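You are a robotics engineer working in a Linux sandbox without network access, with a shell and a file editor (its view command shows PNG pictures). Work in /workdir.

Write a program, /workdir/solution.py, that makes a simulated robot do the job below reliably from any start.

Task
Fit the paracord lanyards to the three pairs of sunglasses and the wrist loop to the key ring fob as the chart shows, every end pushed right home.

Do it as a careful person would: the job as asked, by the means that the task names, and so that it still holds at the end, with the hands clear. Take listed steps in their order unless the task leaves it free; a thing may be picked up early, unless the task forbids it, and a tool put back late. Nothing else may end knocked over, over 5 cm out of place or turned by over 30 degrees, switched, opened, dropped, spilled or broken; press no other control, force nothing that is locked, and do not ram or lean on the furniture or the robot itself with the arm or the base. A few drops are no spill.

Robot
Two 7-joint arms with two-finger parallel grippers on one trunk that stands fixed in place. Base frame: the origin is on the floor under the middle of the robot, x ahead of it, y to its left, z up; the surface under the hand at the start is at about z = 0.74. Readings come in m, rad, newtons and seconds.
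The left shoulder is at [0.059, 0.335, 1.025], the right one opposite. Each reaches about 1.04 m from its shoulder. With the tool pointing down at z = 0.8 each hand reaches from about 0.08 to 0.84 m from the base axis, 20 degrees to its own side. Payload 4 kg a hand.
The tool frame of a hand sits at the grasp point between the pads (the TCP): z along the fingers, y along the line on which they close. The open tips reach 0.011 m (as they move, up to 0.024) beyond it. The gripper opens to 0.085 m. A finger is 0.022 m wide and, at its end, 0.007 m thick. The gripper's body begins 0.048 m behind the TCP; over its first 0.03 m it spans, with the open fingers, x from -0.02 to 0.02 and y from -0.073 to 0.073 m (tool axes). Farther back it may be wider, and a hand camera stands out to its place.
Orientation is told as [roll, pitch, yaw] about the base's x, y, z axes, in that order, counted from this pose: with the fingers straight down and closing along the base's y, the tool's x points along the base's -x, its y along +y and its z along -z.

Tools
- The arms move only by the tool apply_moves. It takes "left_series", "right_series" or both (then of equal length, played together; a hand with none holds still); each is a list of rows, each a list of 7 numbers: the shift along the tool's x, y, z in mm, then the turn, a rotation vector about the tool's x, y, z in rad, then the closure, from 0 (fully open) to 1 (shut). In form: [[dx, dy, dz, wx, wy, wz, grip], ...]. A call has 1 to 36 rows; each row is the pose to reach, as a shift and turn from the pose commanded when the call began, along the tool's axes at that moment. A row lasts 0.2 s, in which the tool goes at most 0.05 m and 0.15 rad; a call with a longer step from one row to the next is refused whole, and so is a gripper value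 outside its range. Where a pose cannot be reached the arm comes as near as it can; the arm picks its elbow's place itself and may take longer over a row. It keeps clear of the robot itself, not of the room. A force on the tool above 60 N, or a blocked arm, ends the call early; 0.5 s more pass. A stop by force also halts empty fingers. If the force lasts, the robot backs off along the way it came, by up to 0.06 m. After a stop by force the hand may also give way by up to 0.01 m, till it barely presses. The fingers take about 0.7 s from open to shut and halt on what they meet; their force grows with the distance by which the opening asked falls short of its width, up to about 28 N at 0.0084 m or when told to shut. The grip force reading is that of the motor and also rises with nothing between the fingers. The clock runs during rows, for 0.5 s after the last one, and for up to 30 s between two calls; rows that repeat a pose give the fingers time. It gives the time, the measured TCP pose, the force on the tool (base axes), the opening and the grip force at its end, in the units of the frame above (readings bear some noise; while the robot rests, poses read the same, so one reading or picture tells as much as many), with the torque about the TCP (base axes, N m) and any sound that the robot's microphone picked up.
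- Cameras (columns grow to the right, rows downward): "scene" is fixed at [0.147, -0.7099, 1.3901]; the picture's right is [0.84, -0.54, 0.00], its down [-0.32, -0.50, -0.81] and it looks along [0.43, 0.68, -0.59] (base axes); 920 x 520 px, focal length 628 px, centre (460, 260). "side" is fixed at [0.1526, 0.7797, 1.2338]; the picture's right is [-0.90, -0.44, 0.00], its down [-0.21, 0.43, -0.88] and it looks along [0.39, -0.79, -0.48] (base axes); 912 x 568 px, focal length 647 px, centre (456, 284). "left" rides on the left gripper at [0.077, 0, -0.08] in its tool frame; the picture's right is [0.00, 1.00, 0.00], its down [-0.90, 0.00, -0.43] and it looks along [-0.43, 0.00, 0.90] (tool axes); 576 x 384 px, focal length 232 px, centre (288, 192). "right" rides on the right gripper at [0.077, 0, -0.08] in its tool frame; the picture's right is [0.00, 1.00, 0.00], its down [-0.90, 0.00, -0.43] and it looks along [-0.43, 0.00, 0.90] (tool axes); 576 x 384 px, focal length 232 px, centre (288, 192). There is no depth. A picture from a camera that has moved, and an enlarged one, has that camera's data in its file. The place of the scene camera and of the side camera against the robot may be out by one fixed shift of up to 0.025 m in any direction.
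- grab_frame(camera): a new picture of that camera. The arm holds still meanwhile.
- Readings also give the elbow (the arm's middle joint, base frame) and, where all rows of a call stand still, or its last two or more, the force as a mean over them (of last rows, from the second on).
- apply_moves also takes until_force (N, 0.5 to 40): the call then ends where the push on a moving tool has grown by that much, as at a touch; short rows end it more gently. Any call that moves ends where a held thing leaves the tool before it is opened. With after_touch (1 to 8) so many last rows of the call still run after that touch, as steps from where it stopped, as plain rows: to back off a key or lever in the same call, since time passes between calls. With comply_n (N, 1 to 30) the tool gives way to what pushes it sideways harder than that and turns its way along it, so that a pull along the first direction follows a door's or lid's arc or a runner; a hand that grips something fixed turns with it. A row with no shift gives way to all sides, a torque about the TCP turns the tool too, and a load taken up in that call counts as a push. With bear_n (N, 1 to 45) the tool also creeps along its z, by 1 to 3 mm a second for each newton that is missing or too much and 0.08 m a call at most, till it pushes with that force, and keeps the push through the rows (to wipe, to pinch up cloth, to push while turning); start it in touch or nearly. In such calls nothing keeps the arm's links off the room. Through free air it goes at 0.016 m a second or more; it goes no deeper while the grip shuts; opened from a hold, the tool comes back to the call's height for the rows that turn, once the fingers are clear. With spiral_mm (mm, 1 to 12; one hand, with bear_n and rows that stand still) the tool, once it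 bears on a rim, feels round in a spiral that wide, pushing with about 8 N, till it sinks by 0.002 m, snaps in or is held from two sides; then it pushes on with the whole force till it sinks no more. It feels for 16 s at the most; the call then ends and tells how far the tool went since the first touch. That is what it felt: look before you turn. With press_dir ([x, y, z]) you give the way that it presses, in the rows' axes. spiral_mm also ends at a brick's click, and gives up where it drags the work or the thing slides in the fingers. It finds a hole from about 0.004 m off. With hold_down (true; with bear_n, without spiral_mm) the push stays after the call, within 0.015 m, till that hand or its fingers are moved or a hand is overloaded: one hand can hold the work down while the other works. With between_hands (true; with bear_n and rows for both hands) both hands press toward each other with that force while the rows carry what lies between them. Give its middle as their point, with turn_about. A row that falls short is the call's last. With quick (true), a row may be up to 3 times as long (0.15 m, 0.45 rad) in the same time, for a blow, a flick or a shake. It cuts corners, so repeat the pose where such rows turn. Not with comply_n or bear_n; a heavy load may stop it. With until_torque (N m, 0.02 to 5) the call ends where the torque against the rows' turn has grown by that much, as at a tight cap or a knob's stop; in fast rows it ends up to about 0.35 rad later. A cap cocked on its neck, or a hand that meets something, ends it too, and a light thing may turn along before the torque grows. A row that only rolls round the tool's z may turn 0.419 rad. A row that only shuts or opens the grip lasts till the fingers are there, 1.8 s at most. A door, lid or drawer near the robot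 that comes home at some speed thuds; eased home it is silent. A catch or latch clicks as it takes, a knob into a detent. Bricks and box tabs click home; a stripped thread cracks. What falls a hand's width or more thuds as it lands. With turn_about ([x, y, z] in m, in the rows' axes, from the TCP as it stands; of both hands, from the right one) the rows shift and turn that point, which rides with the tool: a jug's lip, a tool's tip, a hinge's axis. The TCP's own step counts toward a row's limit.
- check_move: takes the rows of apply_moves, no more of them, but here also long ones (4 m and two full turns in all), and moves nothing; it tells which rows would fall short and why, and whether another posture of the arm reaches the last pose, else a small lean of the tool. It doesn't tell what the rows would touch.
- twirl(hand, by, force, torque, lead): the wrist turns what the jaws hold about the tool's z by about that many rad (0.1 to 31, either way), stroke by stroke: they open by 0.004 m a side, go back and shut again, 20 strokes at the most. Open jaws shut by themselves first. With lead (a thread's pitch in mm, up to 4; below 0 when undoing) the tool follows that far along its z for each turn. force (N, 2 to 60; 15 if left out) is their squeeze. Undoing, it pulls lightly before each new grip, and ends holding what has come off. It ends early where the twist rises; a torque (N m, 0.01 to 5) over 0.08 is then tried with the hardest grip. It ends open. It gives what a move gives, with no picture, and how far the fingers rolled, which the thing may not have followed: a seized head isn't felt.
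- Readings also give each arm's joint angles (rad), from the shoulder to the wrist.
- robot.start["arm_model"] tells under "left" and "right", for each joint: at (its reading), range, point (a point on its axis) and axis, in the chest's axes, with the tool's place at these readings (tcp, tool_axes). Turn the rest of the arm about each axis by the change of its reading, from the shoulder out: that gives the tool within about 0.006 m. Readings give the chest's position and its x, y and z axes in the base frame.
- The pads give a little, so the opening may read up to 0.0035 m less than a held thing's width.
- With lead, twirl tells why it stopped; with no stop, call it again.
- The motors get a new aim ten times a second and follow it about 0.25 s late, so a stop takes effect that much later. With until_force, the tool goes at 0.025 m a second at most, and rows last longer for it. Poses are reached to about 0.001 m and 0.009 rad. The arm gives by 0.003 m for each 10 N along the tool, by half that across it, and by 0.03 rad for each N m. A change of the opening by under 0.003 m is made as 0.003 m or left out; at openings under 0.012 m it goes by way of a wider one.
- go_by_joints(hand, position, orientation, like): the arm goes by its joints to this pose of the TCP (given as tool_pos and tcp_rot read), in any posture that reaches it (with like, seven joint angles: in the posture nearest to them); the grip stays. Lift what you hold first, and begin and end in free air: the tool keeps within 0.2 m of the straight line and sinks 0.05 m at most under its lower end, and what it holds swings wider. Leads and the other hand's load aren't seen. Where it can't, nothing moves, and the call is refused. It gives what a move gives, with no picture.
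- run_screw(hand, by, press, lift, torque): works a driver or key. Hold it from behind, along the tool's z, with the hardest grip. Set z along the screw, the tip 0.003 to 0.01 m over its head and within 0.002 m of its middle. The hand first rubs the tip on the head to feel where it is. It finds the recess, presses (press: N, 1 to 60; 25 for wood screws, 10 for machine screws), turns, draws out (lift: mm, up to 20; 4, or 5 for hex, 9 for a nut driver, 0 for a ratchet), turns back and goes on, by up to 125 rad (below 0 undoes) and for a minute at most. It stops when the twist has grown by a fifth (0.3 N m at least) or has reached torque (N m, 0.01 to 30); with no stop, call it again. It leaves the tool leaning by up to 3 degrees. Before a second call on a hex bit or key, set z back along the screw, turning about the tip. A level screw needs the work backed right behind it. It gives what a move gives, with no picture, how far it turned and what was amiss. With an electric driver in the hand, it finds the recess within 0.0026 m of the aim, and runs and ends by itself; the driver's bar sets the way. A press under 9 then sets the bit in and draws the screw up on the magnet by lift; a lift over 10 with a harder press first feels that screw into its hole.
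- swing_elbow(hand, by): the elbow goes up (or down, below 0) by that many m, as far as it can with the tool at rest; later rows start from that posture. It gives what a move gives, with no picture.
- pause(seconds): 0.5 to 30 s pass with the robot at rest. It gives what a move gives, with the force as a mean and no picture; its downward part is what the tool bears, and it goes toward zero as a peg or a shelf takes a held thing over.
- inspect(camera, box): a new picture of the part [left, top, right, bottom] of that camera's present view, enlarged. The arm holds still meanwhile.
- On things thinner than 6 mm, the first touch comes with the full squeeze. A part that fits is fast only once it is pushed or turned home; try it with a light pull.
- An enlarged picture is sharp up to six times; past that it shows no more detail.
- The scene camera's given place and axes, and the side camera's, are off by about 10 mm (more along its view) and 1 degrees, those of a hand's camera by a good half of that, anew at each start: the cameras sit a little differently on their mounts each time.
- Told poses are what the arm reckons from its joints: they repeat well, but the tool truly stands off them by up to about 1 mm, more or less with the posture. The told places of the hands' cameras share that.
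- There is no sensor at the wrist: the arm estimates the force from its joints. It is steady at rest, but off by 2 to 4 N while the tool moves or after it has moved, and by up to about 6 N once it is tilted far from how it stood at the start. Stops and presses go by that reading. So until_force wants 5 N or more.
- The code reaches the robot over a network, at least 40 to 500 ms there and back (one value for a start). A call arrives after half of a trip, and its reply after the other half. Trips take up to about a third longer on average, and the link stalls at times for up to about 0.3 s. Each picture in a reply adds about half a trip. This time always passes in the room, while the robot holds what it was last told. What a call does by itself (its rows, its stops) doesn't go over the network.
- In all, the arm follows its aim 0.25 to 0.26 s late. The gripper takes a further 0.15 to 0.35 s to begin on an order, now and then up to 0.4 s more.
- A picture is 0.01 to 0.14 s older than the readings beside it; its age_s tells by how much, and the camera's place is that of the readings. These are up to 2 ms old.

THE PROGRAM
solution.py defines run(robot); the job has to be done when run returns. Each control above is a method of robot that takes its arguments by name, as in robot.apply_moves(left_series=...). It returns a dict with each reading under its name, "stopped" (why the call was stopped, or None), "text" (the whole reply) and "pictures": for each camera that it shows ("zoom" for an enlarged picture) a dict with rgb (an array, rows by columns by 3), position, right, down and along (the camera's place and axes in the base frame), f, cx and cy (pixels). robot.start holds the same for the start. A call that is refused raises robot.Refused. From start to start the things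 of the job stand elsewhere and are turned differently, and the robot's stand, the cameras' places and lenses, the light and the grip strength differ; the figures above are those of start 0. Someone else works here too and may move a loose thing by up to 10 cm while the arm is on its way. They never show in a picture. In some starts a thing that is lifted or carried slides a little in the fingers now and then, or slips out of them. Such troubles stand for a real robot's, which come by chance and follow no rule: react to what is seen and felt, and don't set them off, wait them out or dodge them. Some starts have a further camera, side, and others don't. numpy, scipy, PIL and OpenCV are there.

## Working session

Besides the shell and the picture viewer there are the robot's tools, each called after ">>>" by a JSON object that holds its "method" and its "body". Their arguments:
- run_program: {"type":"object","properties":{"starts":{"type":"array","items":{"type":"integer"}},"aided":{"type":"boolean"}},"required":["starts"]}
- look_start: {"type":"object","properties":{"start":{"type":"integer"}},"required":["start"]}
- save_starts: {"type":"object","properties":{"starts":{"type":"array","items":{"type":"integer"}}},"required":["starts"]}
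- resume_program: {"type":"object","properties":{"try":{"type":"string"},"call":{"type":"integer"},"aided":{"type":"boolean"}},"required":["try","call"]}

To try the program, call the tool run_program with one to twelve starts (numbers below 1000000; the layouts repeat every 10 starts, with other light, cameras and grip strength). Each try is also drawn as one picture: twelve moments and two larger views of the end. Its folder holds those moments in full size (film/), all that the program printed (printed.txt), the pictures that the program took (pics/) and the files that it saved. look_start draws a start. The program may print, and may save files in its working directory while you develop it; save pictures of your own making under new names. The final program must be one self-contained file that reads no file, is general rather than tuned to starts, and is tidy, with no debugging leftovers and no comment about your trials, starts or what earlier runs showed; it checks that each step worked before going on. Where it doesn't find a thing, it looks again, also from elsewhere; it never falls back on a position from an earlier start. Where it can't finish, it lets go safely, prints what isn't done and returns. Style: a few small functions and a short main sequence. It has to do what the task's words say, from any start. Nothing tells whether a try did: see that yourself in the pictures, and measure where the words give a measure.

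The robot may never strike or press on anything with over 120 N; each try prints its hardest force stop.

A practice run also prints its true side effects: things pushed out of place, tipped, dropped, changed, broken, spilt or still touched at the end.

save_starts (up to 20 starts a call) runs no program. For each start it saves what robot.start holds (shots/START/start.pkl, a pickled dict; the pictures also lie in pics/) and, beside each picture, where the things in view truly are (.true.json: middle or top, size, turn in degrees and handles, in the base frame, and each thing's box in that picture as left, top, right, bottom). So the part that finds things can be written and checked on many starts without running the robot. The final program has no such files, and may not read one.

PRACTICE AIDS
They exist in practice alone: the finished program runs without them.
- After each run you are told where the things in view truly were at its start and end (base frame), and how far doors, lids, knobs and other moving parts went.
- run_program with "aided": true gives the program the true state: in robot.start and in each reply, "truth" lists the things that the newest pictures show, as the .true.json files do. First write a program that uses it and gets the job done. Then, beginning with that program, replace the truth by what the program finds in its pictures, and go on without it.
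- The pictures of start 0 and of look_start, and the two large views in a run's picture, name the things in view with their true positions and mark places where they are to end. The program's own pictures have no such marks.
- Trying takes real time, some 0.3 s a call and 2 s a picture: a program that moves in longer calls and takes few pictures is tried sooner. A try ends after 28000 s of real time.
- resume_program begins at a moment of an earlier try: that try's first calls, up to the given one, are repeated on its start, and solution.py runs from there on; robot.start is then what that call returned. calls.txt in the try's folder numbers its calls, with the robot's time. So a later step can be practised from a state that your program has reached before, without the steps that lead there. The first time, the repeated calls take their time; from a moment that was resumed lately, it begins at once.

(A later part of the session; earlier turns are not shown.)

```bash
cd /workdir; cat src/g_work.py
```

```text
# ---------------------------------------------------------------- choosing what to take

@dataclass(frozen=True)
class Socket:
    """A hole or an arm's tip, with the kind of end that it takes, on the left (1) or the right (-1) of its nest."""
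    colour: str
    kind: str
    side: int

    def frame(self, rack):
        x, y, z = (0, HOLE_Y, HOLE_Z) if self.kind == "plug" else (TIP_X, TIP_Y, TIP_Z)
        return rack.shifted(x, NEST_Y[self.colour] + self.side * y, z)

    def __str__(self):
        return f"{'left' if self.side > 0 else 'right'} {self.colour} {self.kind}"


def inside(rack, points, x_span, y_span):
    """Whether any of the points lies over this part of the rack's frame."""
    x, y, _ = rack.local(points).T
    return np.any((x > x_span[0]) & (x < x_span[1]) & (y > y_span[0]) & (y < y_span[1]))


class Survey:
    """What pictures of several spots show of the table: loose ends, cords and free room."""

    def __init__(self, hand, spots):
        self.hand, self.plans, self.ends = hand, [], []
        self.add(spots)

    def add(self, spots):
        rack = self.hand.rack
        for x, y in spots:
            plan = self.hand.study(rack.shifted(x, y, RADIUS), 0.28, zoom=2, leans=LEANS[4:] if x > 0.15 else LEANS)
            loose = [end for end in find_ends(plan)
                     if not inside(rack, end.frame.at([0, 0.015, 0.03]), (-0.003, 0.05), (BOARD_Y[-1], BOARD_Y[1]))]
            self.plans.append(plan)
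            self.ends = distinct(self.ends + loose)

    def cord(self, colour, points):
        return np.max([plan.read(plan.cords[colour], points) for plan in self.plans], 0)

    def crowding(self, frame, own=None, inner=0.0, outer=0.03):
        """The share of two strips beside the frame's origin that other things take up."""
        ys = np.linspace(inner, outer, 8)
        points = frame.at(np.linspace(-0.012, 0.012, 13)[:, None], np.r_[ys, -ys][None])
        taken = np.max([plan.read(plan.clutter, points) for plan in self.plans], 0) > 0.7
        for end in self.ends:
            if end is not own:
                x, y, _ = end.frame.local(points).transpose(2, 0, 1)
                taken |= (x > 0) & (x < LENGTH[end.kind]) & (np.abs(y) < RADIUS)
        return taken.mean()

    def follow(self, colour, stop):
        """Frames along a cord, 4 mm apart, going backward from a place where it stops."""
        turns, path = np.linspace(-0.45, 0.45, 19), [stop.shifted(0, turn=np.pi)]
        probe, gap = patch([0.002, 0.004, 0.007, 0.010], [-0.001, 0.001]), 0
        while len(path) < 70 and gap < 4:
            here = path[-1]
            scores = self.cord(colour, placed(np.tile(here.origin, (len(turns), 1)), here.yaw + turns, probe)).mean(1)
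            best = np.argmax(scores - 0.5 * turns ** 2)
            gap = gap + 1 if scores[best] < 0.35 else 0
            path.append(here.shifted(0, turn=turns[best]).shifted(0.004))
        return path[:len(path) - gap]

    def paths(self, colour):
        """The cords of this colour, followed from wherever they stop short of a fitted end."""
        stops = [stop for plan in self.plans for stop in cord_stops(plan, colour)]
        return [self.follow(colour, stop) for stop in stops if self.gap([stop], self.hand.fitted) > 0.015]

    def gap(self, path, sockets):
        """How near a path comes to the ends in these sockets, as the pictures show them."""
        rears = [socket.frame(self.hand.rack).at(REAR[socket.kind]) for socket in sockets]
        seen = [plan.view.on_level(plan.view.project(rear), plan.corner[2]) for plan in self.plans for rear in rears]
        return min((np.linalg.norm(frame.origin - place) for frame in path for place in seen), default=np.inf)


def footprint(frame, xs, ys):
    return frame.at(*np.transpose(patch(xs, ys)))


def near_chart(rack, grip):
    return inside(rack, footprint(grip, [-0.105, -0.03, 0.04], [-0.075, 0, 0.075]), (0.17, 1), (-0.295, 0.23))


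def hand_fits(rack, grip):
    """Whether a hand that grips here stays off the board, the sunglasses and the chart."""
    return not (inside(rack, footprint(grip, [-0.012, 0.012], [-0.017, 0, 0.017]), BOARD_X, (BOARD_Y[-1], BOARD_Y[1]))
                or inside(rack, footprint(grip, [-0.014, 0.014], [-0.035, 0, 0.035]), (-0.011, 0.17), (-0.208, 0.208))
                or inside(rack, footprint(grip, [-0.014, 0.014], [-0.043, 0.043]), (0.04, 0.17), (-0.222, 0.222))
                or near_chart(rack, grip))


def grip_frame(end):
    return end.frame.shifted(HOLD[end.kind])


def pickable(hand, survey, end):
    grip = grip_frame(end)
    return (hand.reaches(grip.at(0, 0, 0.1), grip.yaw) and hand_fits(hand.rack, grip)
            and survey.crowding(grip, end, 0.009, 0.017) < 0.02 and not hand.failed_near(grip, 0.005))


@dataclass
class Pinch:
    """A place to pinch a cord. Its frame points along the cord, away from an end that lies `way` behind it."""
    frame: Frame
    way: float
    yaw: float
    pitch: float
    cost: float


def pinches(hand, survey, ends, paths):
    """The free places on these ends and along these paths."""
    places = [(end.frame.shifted(x, turn=np.pi), -x, end) for end in ends for x in (0.012, 0.018, 0.024)]
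    for path in paths:
        for k in range(4, min(len(path) - 3, 36)):
            chord = path[k + 3].origin - path[k - 3].origin
            places.append((Frame(path[k].origin, np.arctan2(chord[1], chord[0])), 0.004 * k, None))
    for frame, way, end in places:
        crowding = survey.crowding(frame, end, 0.009 if end else 0.006, 0.018)
        for yaw in (frame.yaw, frame.yaw + np.pi):
            leans = [pitch for pitch in LEANS if hand.reaches(frame.at(0, 0, 0.1), yaw, pitch)]
            if leans and crowding < 0.1 and hand_fits(hand.rack, Frame(frame.origin, yaw)):
                cost = 5 * crowding + survey.crowding(frame, end, 0.018, 0.03) / 5 + way - leans[0] / 2
                cost += abs(hand.rack.local(frame.origin)[0]) / 3 + hand.failed_near(frame, 0.015)
                yield Pinch(frame, way, hand.wrist_yaw(yaw), leans[0], cost)


def landing_spot(hand, survey, y):
    """A free spot in front of the rack, outward of this y, for a cord's trailing end; it points outward."""
    def cost(offset):
        spot = hand.rack.shifted(offset[0], y + offset[1] * hand.out, turn=hand.out * np.pi / 2)
        crowding = sum(survey.crowding(spot.shifted(x)) for x in (-0.025, 0, 0.025))
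        return crowding + abs(offset[0] + 0.075) + 0.5 * abs(offset[1] - 0.17), spot

    offsets = patch(np.arange(-0.115, -0.05, 0.01), np.arange(0.10, 0.225, 0.01))
    return min(map(cost, offsets), key=lambda pair: pair[0])[1]


# ---------------------------------------------------------------- handling the cords

def take_end(hand, seen):
    """Look closely at an end and grip it. Gives the height of the tool over the end's axis."""
    spot = grip_frame(seen)
    hand.failed.append(spot.origin)
    plan = hand.study(Frame(spot.origin, hand.wrist_yaw(spot.yaw)), 0.18, CAMERA[0], zoom=3, leans=[0.0])
    end = fit_end(plan, seen.frame, seen.colour, seen.kind)
    if end.score < 0.65:
        raise Trouble(f"the {seen.colour} {seen.kind} is no longer where it lay")
    grip = grip_frame(end)
    hand.move(grip.at(0, 0, 0.06), hand.pose[5] + wrap(grip.yaw - hand.pose[5]))
    if not hand.move(grip.at(0, 0, FINGER - 0.004), step=0.005, rest=1, until_force=8):
        raise Trouble(f"something is in the way at the {seen.colour} {seen.kind}")
    hand.grip(0)
    hand.held = (seen, hand.read("tool_pos")[2] - grip.origin[2])
    check_hold(hand)
    hand.failed.pop()
    return hand.held[1]


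def check_hold(hand):
    if abs(hand.read("width") - 2 * RADIUS) > 0.002:
        raise Trouble("the end is not between the fingers")


def take_cord(hand, choices):
    """Pinch a cord at the best of these places, with the finger tips just off the table."""
    pinch = min(choices, key=lambda pinch: pinch.cost, default=None)
    if not pinch:
        raise Trouble("no cord lies where it can be taken")
    hand.failed.append(pinch.frame.origin)
    place = pinch.frame.origin - FINGER * tool_axes(0, pinch.pitch, pinch.yaw)[:, 2] - RADIUS * UP
    hand.travel(place + 0.08 * UP, pinch.yaw, 0, pinch.pitch)
    hand.move(place + 0.012 * UP, None, 0, pinch.pitch, step=0.005, until_force=8)
    if not hand.reply["stopped"]:
        hand.shift(-0.016 * UP, step=0.001, until_force=6)
    hand.shift(0.001 * UP)
    hand.grip(0)
    if not 0.0015 < hand.read("width") < 2 * RADIUS + 0.002:
        raise Trouble("the cord is not between the fingers")
    hand.failed.pop()
    return pinch


def lay_out(hand, landing, length, yaw, leaves):
    """Lift a cord clear of the others, and sweep it down so that its other end falls flat on the landing spot.

    The hand does it at this yaw, where this length of cord leaves it in the direction `leaves`.
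    """
    rack, hang = hand.rack, length + 0.035
    x, y, _ = rack.local(hand.place)
    hand.shift(0.08 * UP)
    x = next((near for near in x - np.arange(0, 0.3, 0.01) if hand.reaches(rack.at(near, y, hang + 0.045), 0.0)), x)
    hand.move(rack.at(x, y, hang + 0.045))
    over = Frame(landing.origin - 0.018 * heading(leaves), landing.yaw)
    hand.move(rack.at(rack.local(over.origin)[0], y, hang + 0.045))
    hand.move(over.at(0.03, 0, hang + 0.045), yaw, rest=5)
    for along, height in ((0, 1), (0.39, 0.91), (0.65, 0.75), (0.72, 0.55)):
        hand.move(over.at(0.03 - along * hang, 0, height * hang), step=0.02)


def let_go(hand):
    if hand.opening < OPEN:
        hand.grip(OPEN)
    hand.shift(0.04 * UP, step=0.015)


def put_down(hand):
    """Lay what the hand holds on the table in front of the rack, and rise."""
    if hand.opening < OPEN and hand.read("width") > 0.0015:
        x, y, z = hand.rack.local(hand.place)
        spot = hand.rack.shifted(np.clip(x, -0.11, -0.065), y)
        hand.move(spot.at(0, 0, max(z, 0.05)), step=0.015)
        hand.move(spot.at(0, 0, 0.05), step=0.02)
        hand.move(spot.at(0, 0, FINGER + 0.002), step=0.005, until_force=8)
    let_go(hand)


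def fetch_cord(hand, survey, colour):
    """Take a loose cord whose ends do not lie free, and lay it out straight in front of the rack."""
    def beyond_fitted(pinch):
        return survey.gap([pinch.frame], [socket for socket in hand.fitted if socket.colour == colour]) > 0.6 * CORD[colour]

    ends = [end for end in survey.ends if end.colour == colour]
    by_ends = pinches(hand, survey, ends, [survey.follow(colour, end.frame) for end in ends])
    pinch = take_cord(hand, [pinch for pinch in by_ends if pinch.way < 0.06 or beyond_fitted(pinch)]
                      or filter(beyond_fitted, pinches(hand, survey, [], survey.paths(colour))))
    landing = landing_spot(hand, survey, NEST_Y[colour])
    yaw = hand.wrist_yaw(landing.yaw + pinch.yaw - pinch.frame.yaw)
    lay_out(hand, landing, CORD[colour] - pinch.way, yaw, landing.yaw)
    put_down(hand)


def draw_end(hand, survey, paths, anchor):
    """Draw the free end of a half-fitted cord along after the cord, to where there is room round it."""
    def goal(pinch):
        return Frame(pinch.frame.at(pinch.way + 0.015), pinch.yaw)

    def helps(pinch):
        slackens = np.linalg.norm(goal(pinch).origin - anchor) < np.linalg.norm(pinch.frame.origin - anchor)
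        return slackens and hand_fits(hand.rack, goal(pinch)) and hand.reaches(goal(pinch).origin, pinch.yaw, pinch.pitch)

    pinch = take_cord(hand, filter(helps, pinches(hand, survey, [], paths)))
    hand.shift(0.012 * UP)
    hand.shift(goal(pinch).origin - pinch.frame.origin, step=0.01)
    let_go(hand)


def press(hand, yaw, force):
    """Push the held end straight on till it stands firm."""
    if hand.shift(0.05 * heading(yaw), step=0.0014, until_force=force):
        hand.move(hand.read("tool_pos"), step=0.005)


def push_sleeve(hand, start):
    press(hand, start.yaw, 20)
    if not hand.snapped:
        hand.move(start.origin, step=0.005)


def push_plug(hand, start):
    """Try round the aim for as long as the pin meets the block's face, then press the plug in."""
    for y, z in ((0, 0), (0, -1), (0, 1), (1, 0), (-1, 0), (0, -2), (0, 2)):
        aim = start.shifted(0, 0.0015 * y, 0.0015 * z)
        hand.move(aim.origin, step=0.005)
        hand.move(aim.at(GAP + 0.005), step=0.0015, rest=1)
        touching = hand.read("tool_pos")
        # The hand rises a little, so that the plug's shoulder clears the cradle's lip.
        hand.move(aim.at(GAP + 0.011, 0, 0.0012), step=0.001, rest=2)
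        depth = aim.local(hand.read("tool_pos"))[0]
        if hand.snapped or depth > GAP + 0.004 or depth > aim.local(touching)[0] + 0.0012:
            break
        hand.move(aim.origin, step=0.005)
    else:
        return
    press(hand, start.yaw, 9)
    # Drawing a plug back would drag its block along, so one that sticks is gripped afresh where it is.
    for rise in (0.001, 0.002):
        if not hand.snapped:
            hand.grip(OPEN)
            hand.move(aim.at(GAP + 0.001), step=0.005)
            hand.grip(0)
            check_hold(hand)
            hand.shift(rise * UP)
            press(hand, start.yaw, 22)
    hand.grip(OPEN)


def push_home(hand, start, socket):
    """Push the held end on from in front of its socket; it is home when it snaps."""
    if not hand.move(start.origin, start.yaw, step=0.005, rest=1, until_force=8):
        raise Trouble(f"something is in the way of the {socket}")
    check_hold(hand)
    hand.snapped = False
    (push_plug if socket.kind == "plug" else push_sleeve)(hand, start)
    if not hand.snapped:
        raise Trouble(f"the {socket} did not snap home")
    hand.fitted.append(socket)
    let_go(hand)


# ---------------------------------------------------------------- the fob

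def seat_block(hand, colour):
    """See that a block or the fob sits in its cradle, whose stops take the push of the plugs."""
    cradle = hand.rack.shifted(0, NEST_Y[colour], BOARD_Z + BLOCK[2])
    for sideways in (0, 0.001, -0.001, 0.002, -0.002, 0, 0):
        block = see_block(hand, colour)
        if np.linalg.norm(block.origin - cradle.origin) < 0.003 and abs(wrap(block.yaw - cradle.yaw)) < 0.07:
            return block
        grip, turn = np.array([BLOCK[0] / 2, 0, FINGER - 0.005]), hand.out * np.pi / 2
        hand.opening = 0.032
        hand.travel(block.at(*grip) + 0.04 * UP, block.yaw + turn)
        hand.move(block.at(*grip), step=0.005, rest=1, until_force=8)
        hand.grip(0)
        if abs(hand.read("width") - BLOCK[0]) < 0.003:
            with suppress(Trouble):
                hand.shift((0.017 - cradle.local(block.origin)[2]) * UP, step=0.01)
                hand.move(cradle.at(*grip + [0, sideways, 0.017]), cradle.yaw + turn, step=0.01, rest=1)
                hand.shift(-0.022 * UP, step=0.001, until_force=7)
        hand.grip(0.032)
        hand.shift(0.04 * UP, step=0.015)
        hand.opening = OPEN
    raise Trouble(f"the {colour} block does not go into its cradle")


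# ---------------------------------------------------------------- the job

def see_socket(hand, socket):
    """The frame to aim an end at: an arm's tip, or a hole's mouth."""
    nominal = socket.frame(hand.rack)
    if socket.kind == "plug":
        return seat_block(hand, socket.colour).shifted(0, socket.side * HOLE_Y, 0.0003 - BLOCK[2] / 2)
    for height, back in ((0.17, 0.07), (0.17, 0.12), (0.22, 0.05)):
        tip = find_tip(hand.study(nominal, height, back, zoom=3), nominal)
        if tip:
            return Frame(tip.origin, nominal.yaw)
    raise Trouble(f"the tip for the {socket} is not in sight")


def fit_first_end(hand, sockets):
    """Take a loose cord by one end and push that home in one of its two sockets. Gives that socket."""
    rack, colour, pile = hand.rack, sockets[0].colour, BOARD_Y[hand.out] + 0.1 * hand.out
    survey = Survey(hand, [(-0.08, pile - 0.22 * hand.out), (-0.08, pile), (0.1, pile)])
    choices = [(end, socket) for end in survey.ends for socket in sockets
               if (end.colour, end.kind) == (colour, socket.kind) and pickable(hand, survey, end)]
    if not choices:
        survey.add([(0.26, pile)])
        fetch_cord(hand, survey, colour)
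        return None
    end, socket = min(choices, key=lambda choice: np.linalg.norm(choice[0].frame.origin - choice[1].frame(rack).origin)
                      + 0.15 * sockets.index(choice[1]))
    mouth = see_socket(hand, socket)
    landing = landing_spot(hand, survey, rack.local(mouth.origin)[1])
    start = mouth.shifted(HOLD[end.kind] - LENGTH[end.kind] - GAP, 0, take_end(hand, end))
    lay_out(hand, landing, CORD[colour], rack.yaw, rack.yaw + np.pi)
    hand.move(start.at(-0.01, 0, 0.02), step=0.02)
    push_home(hand, start, socket)
    return socket


def find_free_end(hand, socket, first):
    """Look for the end whose cord leads to the first socket. Gives the survey, and that end or None."""
    survey, y = Survey(hand, []), hand.rack.local(first.frame(hand.rack).origin)[1]
    last_cord = socket.colour == "yellow" or socket.side == hand.out
    for x, outward in ((-0.08, 0.115), (-0.08, 0.22), (-0.08, -0.05), (0.04, 0.17)):
        survey.add([(x, y + outward * hand.out)])
        gaps = [(survey.gap(survey.follow(end.colour, end.frame), [first]), end) for end in survey.ends
                if (end.colour, end.kind) == (socket.colour, socket.kind)]
        gap, end = min(gaps, key=lambda pair: pair[0], default=(np.inf, None))
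        if end and (gap < 0.06 or last_cord):
            return survey, end
    return survey, None


def fit_second_end(hand, socket, first):
    """Push the free end of a half-fitted cord home."""
    survey, end = find_free_end(hand, socket, first)
    if not (end and pickable(hand, survey, end)):
        paths = [path for path in survey.paths(socket.colour) if survey.gap(path, [first]) < 0.06]
        best = [survey.follow(end.colour, end.frame)] if end else sorted(paths, key=len)[-1:]
        draw_end(hand, survey, best, first.frame(hand.rack).origin)
        return None
    mouth = see_socket(hand, socket)
    start = mouth.shifted(HOLD[socket.kind] - LENGTH[socket.kind] - GAP, 0, take_end(hand, end))
    hand.shift(0.05 * UP, step=0.015)
    hand.move(start.at(-0.01, 0, 0.02), start.yaw, step=0.015)
    push_home(hand, start, socket)
    return socket


def persist(step, hand, *arguments):
    """Repeat a step till it gives its result, letting go safely after each failure."""
    for _ in range(8):
        try:
            result = step(hand, *arguments)
            if result:
                return result
        except Trouble as trouble:
            print(f"{hand.side} hand: {trouble}")
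            with suppress(Trouble):
                put_down(hand)
            let_go(hand)
            hand.park()
    raise Trouble("too many tries")


def cords_of(hand, colour):
    """The two sockets of each cord of this colour, from the middle of the rack outward."""
    inner, outer = -hand.out, hand.out
    if colour == "yellow":
        return [[Socket(colour, "plug", inner), Socket(colour, "plug", outer)]]
    return [[Socket(colour, "sleeve", inner), Socket(colour, "plug", inner)],
            [Socket(colour, "plug", outer), Socket(colour, "sleeve", outer)]]


def fit_cords(hand, colour):
    for sockets in cords_of(hand, colour):
        first = persist(fit_first_end, hand, sockets)
        persist(fit_second_end, hand, sockets[1 - sockets.index(first)], first)


def run(robot):
    work = {Hand(robot, "left"): ("blue", "orange"), Hand(robot, "right"): ("green", "yellow")}
    for hand in work:
        hand.park()
    for hand, colours in work.items():
        with suppress(Trouble):
            persist(get_ready, hand)
            if "yellow" in colours:
                with suppress(Trouble):
                    seat_block(hand, "yellow")
            for colour in colours:
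                with suppress(Trouble):
                    fit_cords(hand, colour)
        hand.park()
    left_over = [str(socket) for hand, colours in work.items() for colour in colours
                 for sockets in cords_of(hand, colour) for socket in sockets if socket not in hand.fitted]
    print("Not fitted: " + ", ".join(left_over) if left_over else "All ends are home.")
```

```bash
cd /workdir; cat src/b_cal.py src/c_ends.py src/d_targets.py src/f_setup.py; cat src/z_debug.py; cat build.sh mkx.py t_sl.py
```

```text
# ---------------------------------------------------------------- calibration

def features(view, frame):
    """Upright SIFT features of the view's top-down picture: their pixels, rough places and descriptions."""
    pitch, half = 0.0007, 0.2
    colours, shown = view.sample(grid(frame, (-half, half), (-half, half), pitch))
    grey = cv2.createCLAHE(2.0, (6, 6)).apply(cv2.cvtColor(colours, cv2.COLOR_RGB2GRAY).astype(np.uint8))
    sift = cv2.SIFT_create(1500, contrastThreshold=0.015, enable_precise_upscale=True)
    found = sift.detect(grey, cv2.erode(shown.astype(np.uint8), np.ones((15, 15), np.uint8)))
    upright = {key.pt: cv2.KeyPoint(*key.pt, key.size, 0, key.response, key.octave) for key in found}
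    keys, descriptions = sift.compute(grey, list(upright.values()))
    if len(keys) < 10:
        raise Trouble("the camera shows too little to calibrate it")
    spots = np.array([key.pt for key in keys]) * pitch - half
    places = frame.at(spots[:, 1], spots[:, 0])
    return view.project(places), places, descriptions


def matches(one, other):
    """The pixels of the features that two views share."""
    near = np.linalg.norm(one[1][:, None] - other[1][None], axis=2) < 0.04
    pairs = cv2.BFMatcher().knnMatch(one[2], other[2], k=2, mask=near.astype(np.uint8))
    good = [pair[0] for pair in pairs if len(pair) == 2 and pair[0].distance < 0.7 * pair[1].distance]
    return one[0][[m.queryIdx for m in good]], other[0][[m.trainIdx for m in good]]


def solve_mount(pictures, frame):
    """The error of the camera's mount that makes the rays to shared features meet."""
    found = [features(View(picture, np.zeros(6)), frame) for picture in pictures]
    shared = [(i, j, *matches(found[i], found[j])) for i in range(len(found)) for j in range(i)]

    def misses(mount):
        views, gaps = [View(picture, mount) for picture in pictures], []
        for i, j, pixels_i, pixels_j in shared:
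            rays_i, rays_j = views[i].rays(pixels_i), views[j].rays(pixels_j)
            base = views[j].position - views[i].position
            spread = np.hypot(*(np.linalg.norm(np.cross(rays, base), axis=1) for rays in (rays_i, rays_j)))
            gaps.append(views[i].f * np.cross(rays_i, rays_j) @ base / spread)
        return np.concatenate(gaps)

    mount = np.zeros(6)
    for scale in (3.0, 1.0, 0.3):
        fit = least_squares(misses, mount, loss="cauchy", f_scale=scale, x_scale=0.01)
        mount = fit.x
    return mount, np.count_nonzero(np.abs(fit.fun) < 0.5)


# ---------------------------------------------------------------- finding the cords' ends

RADIUS = 0.006
# The outline of an end, from where the cord enters it: distance along it, and radius.
OUTLINE = {"plug": [(0, 0.004), (0.0047, 0.006), (0.0212, 0.006), (0.0214, 0.0028), (0.028, 0.0028), (0.030, 0.0018)],
           "sleeve": [(0, 0.004), (0.007, 0.006), (0.033, 0.006)]}
LENGTH = {"plug": 0.030, "sleeve": 0.033}
LEAST_SCORE = {"plug": 0.76, "sleeve": 0.6}


@dataclass
class End:
    """A plug or sleeve. Its frame lies where the cord enters it, and points away from the cord."""
    frame: Frame
    colour: str
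    kind: str
    score: float


class Plan:
    """A picture seen from straight above, at one height."""
    PITCH = 0.0005

    def __init__(self, view, cast, z):
        height, width = view.rgb.shape[:2]
        lowest = min(height, view.centre[1] + 0.13 * view.f)
        corners = view.on_level([(0, 0), (width, 0), (0, lowest), (width, lowest)], z)
        self.view, self.corner, far = view, corners.min(0), corners.max(0)
        self.points = grid(Frame(self.corner, 0.0), (0, far[0] - self.corner[0]), (0, far[1] - self.corner[1]), self.PITCH)
        colours, self.shown = view.sample(self.points)
        self.image = cv2.GaussianBlur(colours / cast, (0, 0), 0.6)
        self.log = np.log(self.image + 12)
        brightest, dullest = self.image.max(2), self.image.min(2)
        pale = ramp(dullest / (brightest + 1), 0.55, 0.7)
        level = np.percentile(brightest[self.shown & (pale > 0.5)], 65) if (pale[self.shown] > 0.5).any() else 160
        # A plug may be no brighter than the mat, but its grey is always cooler.
        self.cool = 2.5 * self.log[..., 2] - 1.5 * self.log[..., 0]
        around = cv2.blur(self.cool * pale, (91, 91)) / (cv2.blur(pale, (91, 91)) + 1e-3)
        # Where the mat is overexposed, the outline alone has to tell.
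        around = np.minimum(around, np.log(250))
        self.body = {"plug": pale * ramp(self.cool - around, 0.02, 0.14), "sleeve": ramp(brightest / level, 0.48, 0.34)}
        # An overexposed orange or yellow is redder than it shows.
        vivid = self.image * (1 + ramp(colours, 240, 253) * np.float32([0.25, 0, 0]))
        self.cords = {colour: cv2.morphologyEx(tint(vivid, *hue), cv2.MORPH_TOPHAT, np.ones((29, 29))) * self.shown
                      for colour, hue in CORD_HUES.items()}
        self.any_cord = np.max(list(self.cords.values()), 0)
        self.clutter = np.maximum(self.any_cord, cv2.morphologyEx(self.body["sleeve"], cv2.MORPH_TOPHAT, np.ones((45, 45))))

    def read(self, layer, points):
        """The layer's values at these points of the base frame; zero outside."""
        cells = ((points - self.corner)[..., 1::-1] / self.PITCH).astype(np.float32)
        flat = cells.reshape(-1, cells.shape[-2], 2)
        values = np.concatenate([cv2.remap(layer.astype(np.float32, copy=False), flat[k:k + 30000], None, cv2.INTER_LINEAR)
                                 for k in range(0, len(flat), 30000)])
        return values.reshape(cells.shape[:-1] + layer.shape[2:])


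def placed(origins, yaws, shape):
    """The points of a flat shape, laid down at each of these origins with its yaw."""
    cos, sin = np.cos(yaws)[:, None], np.sin(yaws)[:, None]
    x, y = np.asarray(shape, float).T
    return origins[:, None] + np.stack([cos * x - sin * y, sin * x + cos * y, 0 * cos * x], -1)


def patch(xs, ys):
    return [(x, y) for x in xs for y in ys]


def cord_stops(plan, colour):
    """Frames where a cord of this colour stops short."""
    cord = plan.cords[colour]
    solid = (cord > 0.5).astype(np.uint8)
    rim = plan.points[(solid > cv2.erode(solid, np.ones((2, 2), np.uint8)))][::2]
    if not len(rim):
        return []
    yaws = np.tile(np.radians(np.arange(0, 360, 15)), len(rim))
    origins = np.repeat(rim, 24, 0)
    behind = plan.read(cord, placed(origins, yaws, patch(-0.001 * np.arange(1, 10, 2), [-0.001, 0.001]))).mean(1)
    ahead = plan.read(cord, placed(origins, yaws, patch([0.002, 0.005, 0.009], [-0.003, 0, 0.003]))).mean(1)
    scores, stops = behind - 2.5 * ahead, []
    while scores.max() > 0.55 and len(stops) < 25:
        best = scores.argmax()
        stops.append(Frame(origins[best], yaws[best]))
        same = (np.linalg.norm(origins - origins[best], axis=1) < 0.007) & (np.abs(wrap(yaws - yaws[best])) < 1.0)
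        scores[same] = 0
    return stops


def outline_score(plan, origins, yaws, colour, kind):
    """How well an end of this kind, at each of these poses, explains the picture."""
    sight = Frame(origins.mean(0), yaws.mean()).local(plan.view.position)
    slant, widen = abs(sight[0] / sight[2]), np.hypot(1, sight[1] / sight[2])
    along = np.linspace(0.002, LENGTH[kind] - 0.002, 14)
    along = along[np.abs(along - 0.0213) > 0.001 + RADIUS * slant] if kind == "plug" else along
    radius = np.interp(along, *zip(*OUTLINE[kind])) * widen
    front = LENGTH[kind] + OUTLINE[kind][-1][1] * slant
    rim = np.vstack([np.c_[along, radius], np.c_[along, -radius], patch([front], [-0.001, -0.0003, 0.0003, 0.001])])
    outward = 0.001 * np.array([(0, 1)] * len(along) + [(0, -1)] * len(along) + [(1, 0)] * 4)
    inner, outer = placed(origins, yaws, rim - outward), placed(origins, yaws, rim + outward)
    if kind == "plug":
        edge = np.tanh((plan.read(plan.cool, inner) - plan.read(plan.cool, outer)) / 0.1)
        edge += (0.4 - edge) * plan.read(plan.any_cord, outer)
    else:
        edge = np.tanh((plan.read(plan.log, outer) - plan.read(plan.log, inner)).max(2) / 0.6)
    inside = placed(origins, yaws, patch(np.linspace(0.002, LENGTH[kind] - 0.011, 6), [-0.0025, 0, 0.0025]))
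    hidden = 0.002 * slant if sight[0] > 0 else 0.0
    cord = placed(origins, yaws, patch(-0.001 * np.array([1, 2, 4]) - hidden, [-0.0012, 0.0012]))
    whole = plan.read(plan.shown, placed(origins, yaws, rim)).min(1)
    filled = ramp(plan.read(plan.body[kind], inside).mean(1), 0.3, 0.9)
    return edge.mean(1) * filled * ramp(plan.read(plan.cords[colour], cord).mean(1), 0.1, 0.75) * whole


def best_pose(score, frame, stages):
    """Search coarse to fine round a frame. A stage gives the span and the number of steps for shift and for turn."""
    for shift, shifts, turn, turns in stages:
        offsets = np.linspace(-shift, shift, shifts)
        x, y, spin = (v.ravel() for v in np.meshgrid(offsets, offsets, np.linspace(-turn, turn, turns)))
        origins, yaws = frame.at(x, y), frame.yaw + spin
        scores = score(origins, yaws)
        frame = Frame(origins[scores.argmax()], yaws[scores.argmax()])
        if scores.max() < 0.1:
            break
    return frame, scores.max()


def fit_end(plan, frame, colour, kind):
    stages = [(0.0036, 7, 0.6, 13), (0.001, 5, 0.2, 11), (0.0005, 5, 0.075, 11)]
    frame, score = best_pose(lambda *poses: outline_score(plan, *poses, colour, kind), frame, stages)
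    return End(frame, colour, kind, score)


def distinct(ends):
    kept = []
    for end in sorted(ends, key=lambda end: -end.score):
        if all(np.linalg.norm(end.frame.at(0.012) - other.frame.at(0.012)) > 0.009 for other in kept):
            kept.append(end)
    return kept


def find_ends(plan):
    fits = [fit_end(plan, stop, colour, kind) for colour in NEST_Y for stop in cord_stops(plan, colour) for kind in OUTLINE]
    return distinct(end for end in fits if end.score > LEAST_SCORE[end.kind])


# ---------------------------------------------------------------- finding the blocks and the arms' tips

def find_block(plan, colour, yaw):
    """The frame at the top of a block's or the fob's face, from its sides and its far edge, or None."""
    solid = cv2.blur(tint(plan.image, *BLOCK_HUES[colour]) * plan.shown, (60, 36))
    middle = Frame(plan.points[peak(solid)], yaw)
    # The exposure shifts the colour, so it is taken from the most vivid part of the block itself.
    own = hsv(plan.read(plan.image, grid(middle, (-0.011, 0.011), (-0.021, 0.021), 0.001))).reshape(-1, 3)
    hue, saturation, _ = np.median(own[own[:, 1] >= np.percentile(own[:, 1], 70)], 0)
    shade = tint(plan.image, hue, 0.62 * BLOCK_HUES[colour][1], 0.65 * saturation) * plan.shown

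    def along_rim(origins, yaws, margin):
        depth, half = BLOCK[0] + margin, BLOCK[1] / 2 - 0.0003 + margin
        rim = patch(np.linspace(0.003, 0.018, 8), [-half, half]) + patch([depth], np.linspace(-0.017, 0.017, 16))
        return plan.read(shade, placed(origins, yaws, rim)).mean(1)

    def score(*poses):
        return sum(along_rim(*poses, -margin) - along_rim(*poses, margin) for margin in (0.0004, 0.0012)) / 2

    stages = [(0.009, 19, 0.7, 29), (0.001, 9, 0.05, 11), (0.0003, 7, 0.015, 7)]
    frame, best = best_pose(score, middle.shifted(-BLOCK[0] / 2), stages)
    whole = plan.read(plan.shown, frame.at(np.array([[-0.003], [BLOCK[0] + 0.003]]), np.array([[-0.024, 0.024]]))).min()
    return frame if solid.max() > 0.45 and best > 0.4 and whole > 0.99 else None


def find_tip(plan, guess):
    """The frame at the tip of a sunglasses' arm, where a narrow stripe over the board ends, or None."""
    board = median_filter(plan.log, size=(1, 45, 1))
    stripe = ramp(np.linalg.norm(plan.log - board, axis=2), 0.2, 0.5)
    shaft, before = np.linspace(0.004, 0.016, 9), [-0.0006, -0.0012, -0.002, -0.004, -0.007]

    def score(*poses):
        def cover(xs, ys):
            return plan.read(stripe, placed(*poses, patch(xs, ys))).reshape(-1, len(xs), len(ys))

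        return (cover(shaft, np.linspace(-0.002, 0.002, 5)).mean((1, 2))
                - cover(shaft, [-0.004, -0.003, 0.003, 0.004]).mean((1, 2))
                + cover([0.0006, 0.0012, 0.002, 0.003], [-0.0006, 0.0006]).mean((1, 2))
                - cover(before, np.linspace(-0.003, 0.003, 7)).max(2).mean(1)) / 2

    frame, best = best_pose(score, guess, [(0.018, 46, 0.16, 5), (0.001, 7, 0.06, 7), (0.0003, 5, 0.015, 3)])
    return frame if best > 0.75 else None


# ---------------------------------------------------------------- getting to know the rack

def find_rack(hand):
    """Look from high up till two pictures show the rack at one place."""
    found = []
    for x, y in ((0.48, 0.05), (0.55, 0.12), (0.62, 0.05), (0.58, 0.22), (0.42, 0.18)):
        hand.move(np.array([x, y * hand.out, 1.08]), 0.0, rest=1)
        view = hand.look()
        hand.cast = colour_cast(view.rgb)
        rack = spot_rack(view, hand.cast)
        if rack and any(np.linalg.norm(rack.origin - other.origin) < 0.03 for other in found if other):
            return rack
        found.append(rack)
    raise Trouble("the rack is not in sight")


def calibrate(hand):
    """Find the error of the camera's mount from several views of the rack's end."""
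    centre, pictures = hand.rack.shifted(0.02, BOARD_Y[hand.out] - 0.04 * hand.out), []
    for x, y, height, roll, turn in ((0, 0, 0.24, 0, 0), (-0.06, -0.07, 0.21, 0, 0), (-0.02, 0.07, 0.27, 0, 0),
                                     (0, 0, 0.25, -0.4, 0), (0, 0, 0.24, 0, 1.57), (0, 0, 0.24, 0, 3.14)):
        hand.hover(centre.shifted(x, y * hand.out, 0, turn * hand.out), height, 0.05, roll * hand.out)
        pictures.append(hand.look().picture)
    hand.cast = colour_cast(pictures[0]["rgb"])
    hand.mount, agreeing = solve_mount(pictures, centre)
    if agreeing < 60:
        raise Trouble(f"the {hand.side} camera could not be calibrated")


def see_block(hand, colour):
    """The frame at the top of a block's face, or the fob's. Where it is not in its nest, a wider look finds it."""
    spot = nest = hand.rack.shifted(BLOCK[0] / 2, NEST_Y[colour], BOARD_Z + BLOCK[2])
    for x, y in ((0.03, 0), (-0.05, 0), (0.06, 0.05), (0, -0.05), (0, 0.05)):
        block = find_block(hand.study(spot), colour, nest.yaw)
        if block:
            return block
        rough = find_block(hand.study(nest.shifted(x, y * hand.out), 0.28, zoom=1.8), colour, nest.yaw)
        if rough:
            middle = rough.at([BLOCK[0] / 2])
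            on_board = inside(hand.rack, middle, BOARD_X, (BOARD_Y[-1], BOARD_Y[1]))
            spot = Frame(middle[0], nest.yaw).shifted(0, 0, 0 if on_board else -BOARD_Z)
    raise Trouble(f"the {colour} block is not in sight")


def measure_rack(hand):
    """Set the rack's frame right: its level by touching the table, its place by two blocks."""
    spots = [hand.rack.shifted(x, y * hand.out) for y in (0.08, 0.14, 0.02) for x in (-0.08, -0.11, -0.05)]
    survey = Survey(hand, [(-0.08, 0.08 * hand.out)])
    spot = min(spots, key=survey.crowding)
    hand.travel(spot.at(0, 0, 0.06), spot.yaw)
    if hand.shift(-0.06 * UP, step=0.002, until_force=6):
        raise Trouble("the table is not where it should be")
    hand.rack.origin[2] = hand.place[2] - FINGER
    colour = "orange" if hand.out > 0 else "green"
    blue, other = see_block(hand, "blue").origin, see_block(hand, colour).origin
    across = (other - blue) * hand.out
    if abs(np.linalg.norm(across) - abs(NEST_Y[colour])) > 0.004:
        raise Trouble("the blocks do not stand as they should")
    hand.rack = Frame(other, np.arctan2(-across[0], across[1])).shifted(0, -NEST_Y[colour], -BOARD_Z - BLOCK[2])


def get_ready(hand):
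    hand.rack = find_rack(hand)
    calibrate(hand)
    measure_rack(hand)
    return True


# ================= development only
import pickle, time, sys
np.set_printoptions(precision=1, suppress=True, linewidth=200)
LOG = open('log.txt', 'w')
STATE = {'pic': 0, 'call': 0}
def log(*a): print(*a, file=LOG, flush=True)
_print = print
def print(*a, **k):
    _print(*a, **k)
    if 'file' not in k: _print('!!', *a, file=LOG, flush=True)
def loc(hand, p): return (hand.rack.local(p) if hand.rack else p) * 1000
_play = Hand.play
def play(self, poses, **o):
    t0 = self.reply['t']; ok = _play(self, poses, **o); STATE['call'] += 1
    extra = [l for l in self.reply['text'].split('\n') if not l.startswith(('left', 'right', 'chest', 't:'))]
    extra = [e.replace('the force on the tool changed by as much as was asked', 'FORCE').split('; the commanded')[0] for e in extra]
    if not ok or o or extra or np.linalg.norm(poses[-1][:3] - self.read('tool_pos')) > 0.0025:
        log(f"   c{STATE['call']} t{self.reply['t']:.0f} {sys._getframe(2).f_code.co_name[:6]}", self.side[0], loc(self, self.read('tool_pos')), 'err', loc(self, poses[-1][:3]) - loc(self, self.read('tool_pos')), f"yaw{self.pose[5]:.2f} w{self.read('width')*1000:.1f} F", self.read('force'), '' if ok or 'FORCE' in str(extra) else f"NOT OK q={self.read('joint angles')}", *extra)
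    return ok
Hand.play = play
_look = Hand.look
def look(self, *a, **k):
    v = _look(self, *a, **k); STATE['call'] += 1; STATE['pic'] += 1; v.n = STATE['call']
    return v
Hand.look = look
_study = Hand.study
def study(self, spot, *a, **k):
    p = _study(self, spot, *a, **k)
    cv2.imwrite(f"d{p.view.n:03d}_{sys._getframe(1).f_code.co_name.strip('<>')}.jpg", p.view.rgb[..., ::-1], [1, 92])
    META[p.view.n] = ({k: v for k, v in p.view.picture.items() if k != 'rgb'}, self.mount, self.cast, spot.origin[2], (self.rack.origin.copy(), self.rack.yaw))
    pickle.dump(META, open('meta.pkl', 'wb'))
    return p
META = {}
Hand.study = study
def show(hand, r):
    if isinstance(r, Frame) and not hand.rack: return f'{r.origin*1000} {np.degrees(r.yaw):.1f}'
    if isinstance(r, Frame): return f"F{loc(hand, r.origin)}{np.degrees(wrap(r.yaw - hand.rack.yaw)):.0f}"
    if isinstance(r, End): return f"{r.colour[0]}{r.kind[0]}{loc(hand, r.frame.origin)[:2].round().astype(int)}{np.degrees(wrap(r.frame.yaw - hand.rack.yaw)):.0f}/{r.score:.2f}"
    if isinstance(r, Pinch): return f'P({show(hand, r.frame)} s{r.way*1000:.0f} p{r.pitch} c{r.cost:.2f})'
    if isinstance(r, list) and len(r) > 3: return f'{len(r)} items'
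    if isinstance(r, list) and r and isinstance(r[0], list): return 'paths'
    if isinstance(r, (tuple, list)): return '(' + ', '.join(show(hand, x) for x in r) + ')'
    if isinstance(r, float): return f'{r * 1000:.1f}'
    if isinstance(r, np.ndarray): return str(loc(hand, r))
    return str(r) if not isinstance(r, Survey) else 'survey'
def traced(name):
    f = globals()[name]
    def g(hand, *a, **k):
        if name not in ('see_socket', 'see_block', 'find_rack'): log(f"c{STATE['call']} > {name}", show(hand, a))
        r = f(hand, *a, **k)
        if r is not None: log(f"c{STATE['call']} < {name}", show(hand, r))
        if name in ('calibrate', 'measure_rack'): log('mount', hand.mount * 1000, 'rack', hand.rack.origin * 1000, np.degrees(hand.rack.yaw))
        return r
    globals()[name] = g
for n in ('calibrate', 'measure_rack', 'see_socket', 'lay_out', 'push_home', 'put_down', 'seat_fob', 'fit_first_end', 'fit_second_end', 'fetch_cord', 'draw_end', 'take_cord', 'see_block', 'find_rack'):
    if n in globals(): traced(n)
_add = Survey.add
def add(self, spots):
    _add(self, spots); hand = self.hand
    if not spots: return
    log('survey', [p.view.n for p in self.plans], *[show(hand, e) + f"c{self.crowding(grip_frame(e), e, 0.009, 0.017):.2f}" + ('' if pickable(hand, self, e) else 'X') for e in self.ends])
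Survey.add = add
_park = Hand.park
def park(self): _park(self); STATE['call'] += 1
Hand.park = park
HELD = {}
def inhand(hand, tag):
    seen, height = hand.held
    end = End(Frame(hand.read('tool_pos') - height * UP, hand.read('tcp_rot')[2]).shifted(-HOLD[seen.kind]), seen.colour, seen.kind, 1)
    view = hand.look(end.frame.at(0.016), 4.5)
    cv2.imwrite(f"h{view.n:03d}_{tag}.jpg", view.rgb[..., ::-1], [1, 95])
    HELD[view.n] = ({k: v for k, v in view.picture.items() if k != 'rgb'}, hand.mount, hand.cast, (end.frame.origin, end.frame.yaw, end.colour, end.kind), hand.read('tcp_rot'))
    pickle.dump(HELD, open('held.pkl', 'wb'))
_ch = check_hold
def check_hold(hand):
    inhand(hand, sys._getframe(1).f_code.co_name); _ch(hand)
HANDS = []
_hinit = Hand.__init__
def hinit(self, *a): _hinit(self, *a); HANDS.append(self)
Hand.__init__ = hinit
_run = run
def run(robot):
    t0 = time.process_time()
    _run(robot)
    ims = []
    for h in HANDS:
        if not h.rack: continue
        h.hover(h.rack.shifted(0.0, 0.14 if h.out > 0 else -0.2), 0.33, 0.05)
        ims.append(h.look(h.rack.at(0.0, 0.14 if h.out > 0 else -0.2), 1.6).rgb[..., ::-1]); h.park()
    cv2.imwrite('end.jpg', np.hstack(ims[::-1]))
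    log('cpu', time.process_time() - t0)
#!/bin/bash
cd /workdir
cat src/[a-y]_*.py > solution.py
[ "$1" = final ] || cat src/z_debug.py >> solution.py
python3 -c "import ast;ast.parse(open('solution.py').read())" && wc -l solution.py
"""mkx.py run call side : writes xh.py with a Hand rebuilt from the run's meta"""
import sys,pickle,numpy as np
run,call,side=sys.argv[1],int(sys.argv[2]),sys.argv[3]
M=pickle.load(open(f'/workdir/runs/{run}/meta.pkl','rb')); n=max(k for k in M if k<=call); pic,mount,cast,z,rack=M[n]
open('/workdir/xh.py','w').write(f'''

def rebuilt(robot, opening, side={side!r}):
    h = Hand.__new__(Hand); h.robot, h.side, h.out = robot, side, 1 if side == 'left' else -1
    h.shoulder = np.array(robot.start["chest position"]) + [0.059, 0.335 * h.out, 0]
    h.reply = robot.start
    h.pose = np.array([*h.read("tool_pos"), *h.read("tcp_rot")]); h.opening, h.snapped = opening, False
    h.mount = np.array({mount.tolist()}); h.cast = np.float32({cast.tolist()})
    h.rack = Frame(np.array({rack[0].tolist()}), {float(rack[1])}); h.fitted, h.failed = [], []
    h.first_picture, h.first_pose = robot.grab_frame(camera=side)['pictures'][side], h.pose.copy()
    return h
def fixed_zoom(robot, cam, point, half=0.04):
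    pic = robot.grab_frame(camera=cam)['pictures'][cam]; v = View(pic, np.zeros(6)); c = v.project(point)
    return [int(x) for x in (c[0] - 75, c[1] - 45, c[0] + 75, c[1] + 45)]
''')
import sys,glob,re,numpy as np
num=lambda s:np.array([float(x) for x in re.findall(r'-?\d+\.?\d*',s)])
rows=[]
for run in sorted(sum((glob.glob(f'runs/{p}*') for p in sys.argv[1:]),[])):
    L=open(run+'/log.txt').read().split('\n')
    for i,l in enumerate(L):
        m=re.search(r'> push_home \(F\[(.*?)\].*sleeve',l)
        if not m: continue
        st=num(m[1]); mv=[x for x in L[i+1:i+4] if x.startswith('   c')][:2]
        if len(mv)<2: continue
        p=[num(re.search(r' [lr] \[(.*?)\]',x)[1]) for x in mv]; row=re.search(r'row (\d+)',mv[1])
        step=[x for x in L[:i] if '> fit_' in x][-1]
        rows.append((round(st[1]/18.5),'snap' in mv[1],run[5:],'2nd' if 'second' in step else '1st',st,p[0]-st,p[1]-st,row and row[1]))
np.set_printoptions(precision=1,suppress=True,floatmode='fixed',sign=' ')
for r in sorted(rows,key=lambda r:(r[0],r[1])): print('ok  ' if r[1] else 'MISS',*r[2:])
```

View /workdir/runs/031_start129/m.jpg

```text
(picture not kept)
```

```bash
cd /workdir; grep -n -A4 "push_home.*sleeve" runs/030_start129/log.txt | cut -c1-230 | head -60; sed -n 78,86p runs/030_start129/calls.txt | cut -c1-260
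```

```text
27:c78 > push_home (F[-34.1 -56.4  60.1]0, right blue sleeve)
28-   c79 t148 move l [-33.6 -56.3  60.4] err [-0.6 -0.1 -0.3] yaw-0.00 w12.0 F [-2.  -0.7  0.2] 
29-   c81 t153 move l [-21.2 -59.4  58.6] err [37.1  3.   1.5] yaw-0.02 w12.0 F [-4.  -1.8 -2.1]  stopped in row 21 (left hand): FORCE
30-!! left hand: the right blue sleeve did not snap home
31-c82 > put_down ()
--
37:c103 > push_home (F[-27.3 -65.   59.1]0, right blue sleeve)
38-   c104 t192 move l [-27.5 -65.2  58.3] err [0.2 0.2 0.8] yaw-0.00 w12.0 F [ 0.4 -1.5 -1.8] 
39-   c106 t197 move l [-11.6 -66.   58.4] err [34.3  1.   0.7] yaw-0.01 w12.0 F [ 0.4 -1.1 -1.8]  stopped in row 21 (left hand): FORCE
40-!! left hand: the right blue sleeve did not snap home
41-c107 > put_down ()
--
48:c128 > push_home (F[-23.9 -68.2  59.1]0, right blue sleeve)
49-   c129 t235 move l [-23.3 -68.1  58.7] err [-0.6 -0.1  0.4] yaw-0.00 w12.0 F [ 0.8 -0.1 -1.4] 
50-   c131 t241 move l [ -7.1 -67.3  58.2] err [33.2 -1.   0.9] yaw-0.01 w12.0 F [-2.   1.9 -1.4]  stopped in row 22 (left hand): FORCE
51-!! left hand: the right blue sleeve did not snap home
52-c132 > put_down ()
--
67:c163 > push_home (F[-22.5 -68.9  59.4]0, right blue sleeve)
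68-   c164 t297 move l [-22.  -69.7  59.2] err [-0.5  0.8  0.2] yaw-0.00 w12.0 F [-1.6 -1.  -1.9] 
69-   c166 t302 move l [ -7.7 -67.8  58.6] err [35.2 -1.1  0.8] yaw-0.00 w12.0 F [-6.8  1.4 -2.2]  stopped in row 20 (left hand): FORCE
70-!! left hand: the right blue sleeve did not snap home
71-c167 > put_down ()
--
80:c192 > push_home (F[-22.4 -68.8  59.5]0, right blue sleeve)
81-   c193 t344 move l [-22.1 -69.4  58.8] err [-0.3  0.6  0.7] yaw-0.00 w12.0 F [-1.1 -1.9 -1.6] 
82-   c195 t350 move l [ -7.5 -67.7  58.7] err [35.1 -1.2  0.8] yaw-0.01 w12.0 F [-4.7  0.8 -0.9]  stopped in row 20 (left hand): FORCE
83-!! left hand: the right blue sleeve did not snap home
84-c196 > put_down ()
--
93:c221 > push_home (F[-22.4 -68.5  59.9]0, right blue sleeve)
94-   c222 t392 move l [-21.3 -68.4  59.6] err [-1.1 -0.1  0.3] yaw-0.00 w12.0 F [-1.5  1.  -1.7] 
95-   c224 t398 move l [ -6.7 -67.6  59.3] err [34.3 -1.   0.6] yaw-0.01 w12.0 F [-1.7  0.5 -0.8]  stopped in row 22 (left hand): FORCE
96-!! left hand: the right blue sleeve did not snap home
97-c225 > put_down ()
--
124:c292 > push_home (F[-34.9  91.8  59.4]0, right orange sleeve)
125-   c293 t524 move l [-33.5  92.1  59.5] err [-1.4 -0.3 -0.1] yaw-0.00 w12.8 F [-2.3 -0.9 -0.4] 
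126-   c295 t532 move l [-8.  88.  58.5] err [23.1  3.7  0.9] yaw-0.02 w12.8 F [-3.7 -0.3 -2.6]  heard: snap stopped in row 30 (left hand): FORCE
127-c297 < fit_second_end right orange sleeve
128-c297 > fit_first_end ((left orange plug, left orange sleeve))
--
144:c346 > push_home (F[-39.2 197.9  59.6]0, left orange sleeve)
145-   c347 t625 move l [-39.  198.5  59.4] err [-0.3 -0.6  0.2] yaw-0.00 w12.0 F [-1.2 -1.7 -2.2] 
146-   c349 t632 move l [-13.4 204.3  57.8] err [24.2 -6.5  1.8] yaw0.00 w12.0 F [-4.1  0.4 -1.9]  heard: snap stopped in row 27 (left hand): FORCE
147-c351 < fit_second_end left orange sleeve
148-c364 < find_rack [527. -58. 740.] 0.0
--
177:c451 > push_home (F[-34.8 -92.1  59.4]0, left green sleeve)
178-   c452 t822 move r [-34.4 -92.5  59.5] err [-0.3  0.4 -0.1] yaw-0.00 w12.0 F [-0.6  1.1  1.3] 
179-   c454 t830 move r [ -8.6 -87.9  58.7] err [23.9 -4.2  0.7] yaw0.00 w12.0 F [-2.1  0.8  0.9]  heard: snap stopped in row 29 (right hand): FORCE
180-c456 < fit_second_end left green sleeve
181-c456 > fit_first_end ((right green plug, right green sleeve))
--
196:c505 > push_home (F[ -38.6 -198.2   59.5]0, right green sleeve)
197-   c506 t926 move r [ -38.1 -198.1   59.8] err [-0.5 -0.1 -0.3] yaw-0.00 w12.0 F [-0.5  0.5  1. ] 
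198-   c508 t933 move r [ -11.2 -205.1   57.7] err [22.6  6.9  1.8] yaw-0.01 w12.0 F [-2.1  0.1  1. ]  heard: snap stopped in row 28 (right hand): FORCE
199-c510 < fit_second_end right green sleeve
200-c510 > fit_first_end ((left yellow plug, right yellow plug))
78 145.5 s apply_moves
79 147.6 s apply_moves
80 147.9 s inspect
81 153.2 s apply_moves
82 154.7 s apply_moves
83 156.3 s apply_moves
84 157.3 s apply_moves
85 159.2 s apply_moves
86 161.0 s apply_moves
```

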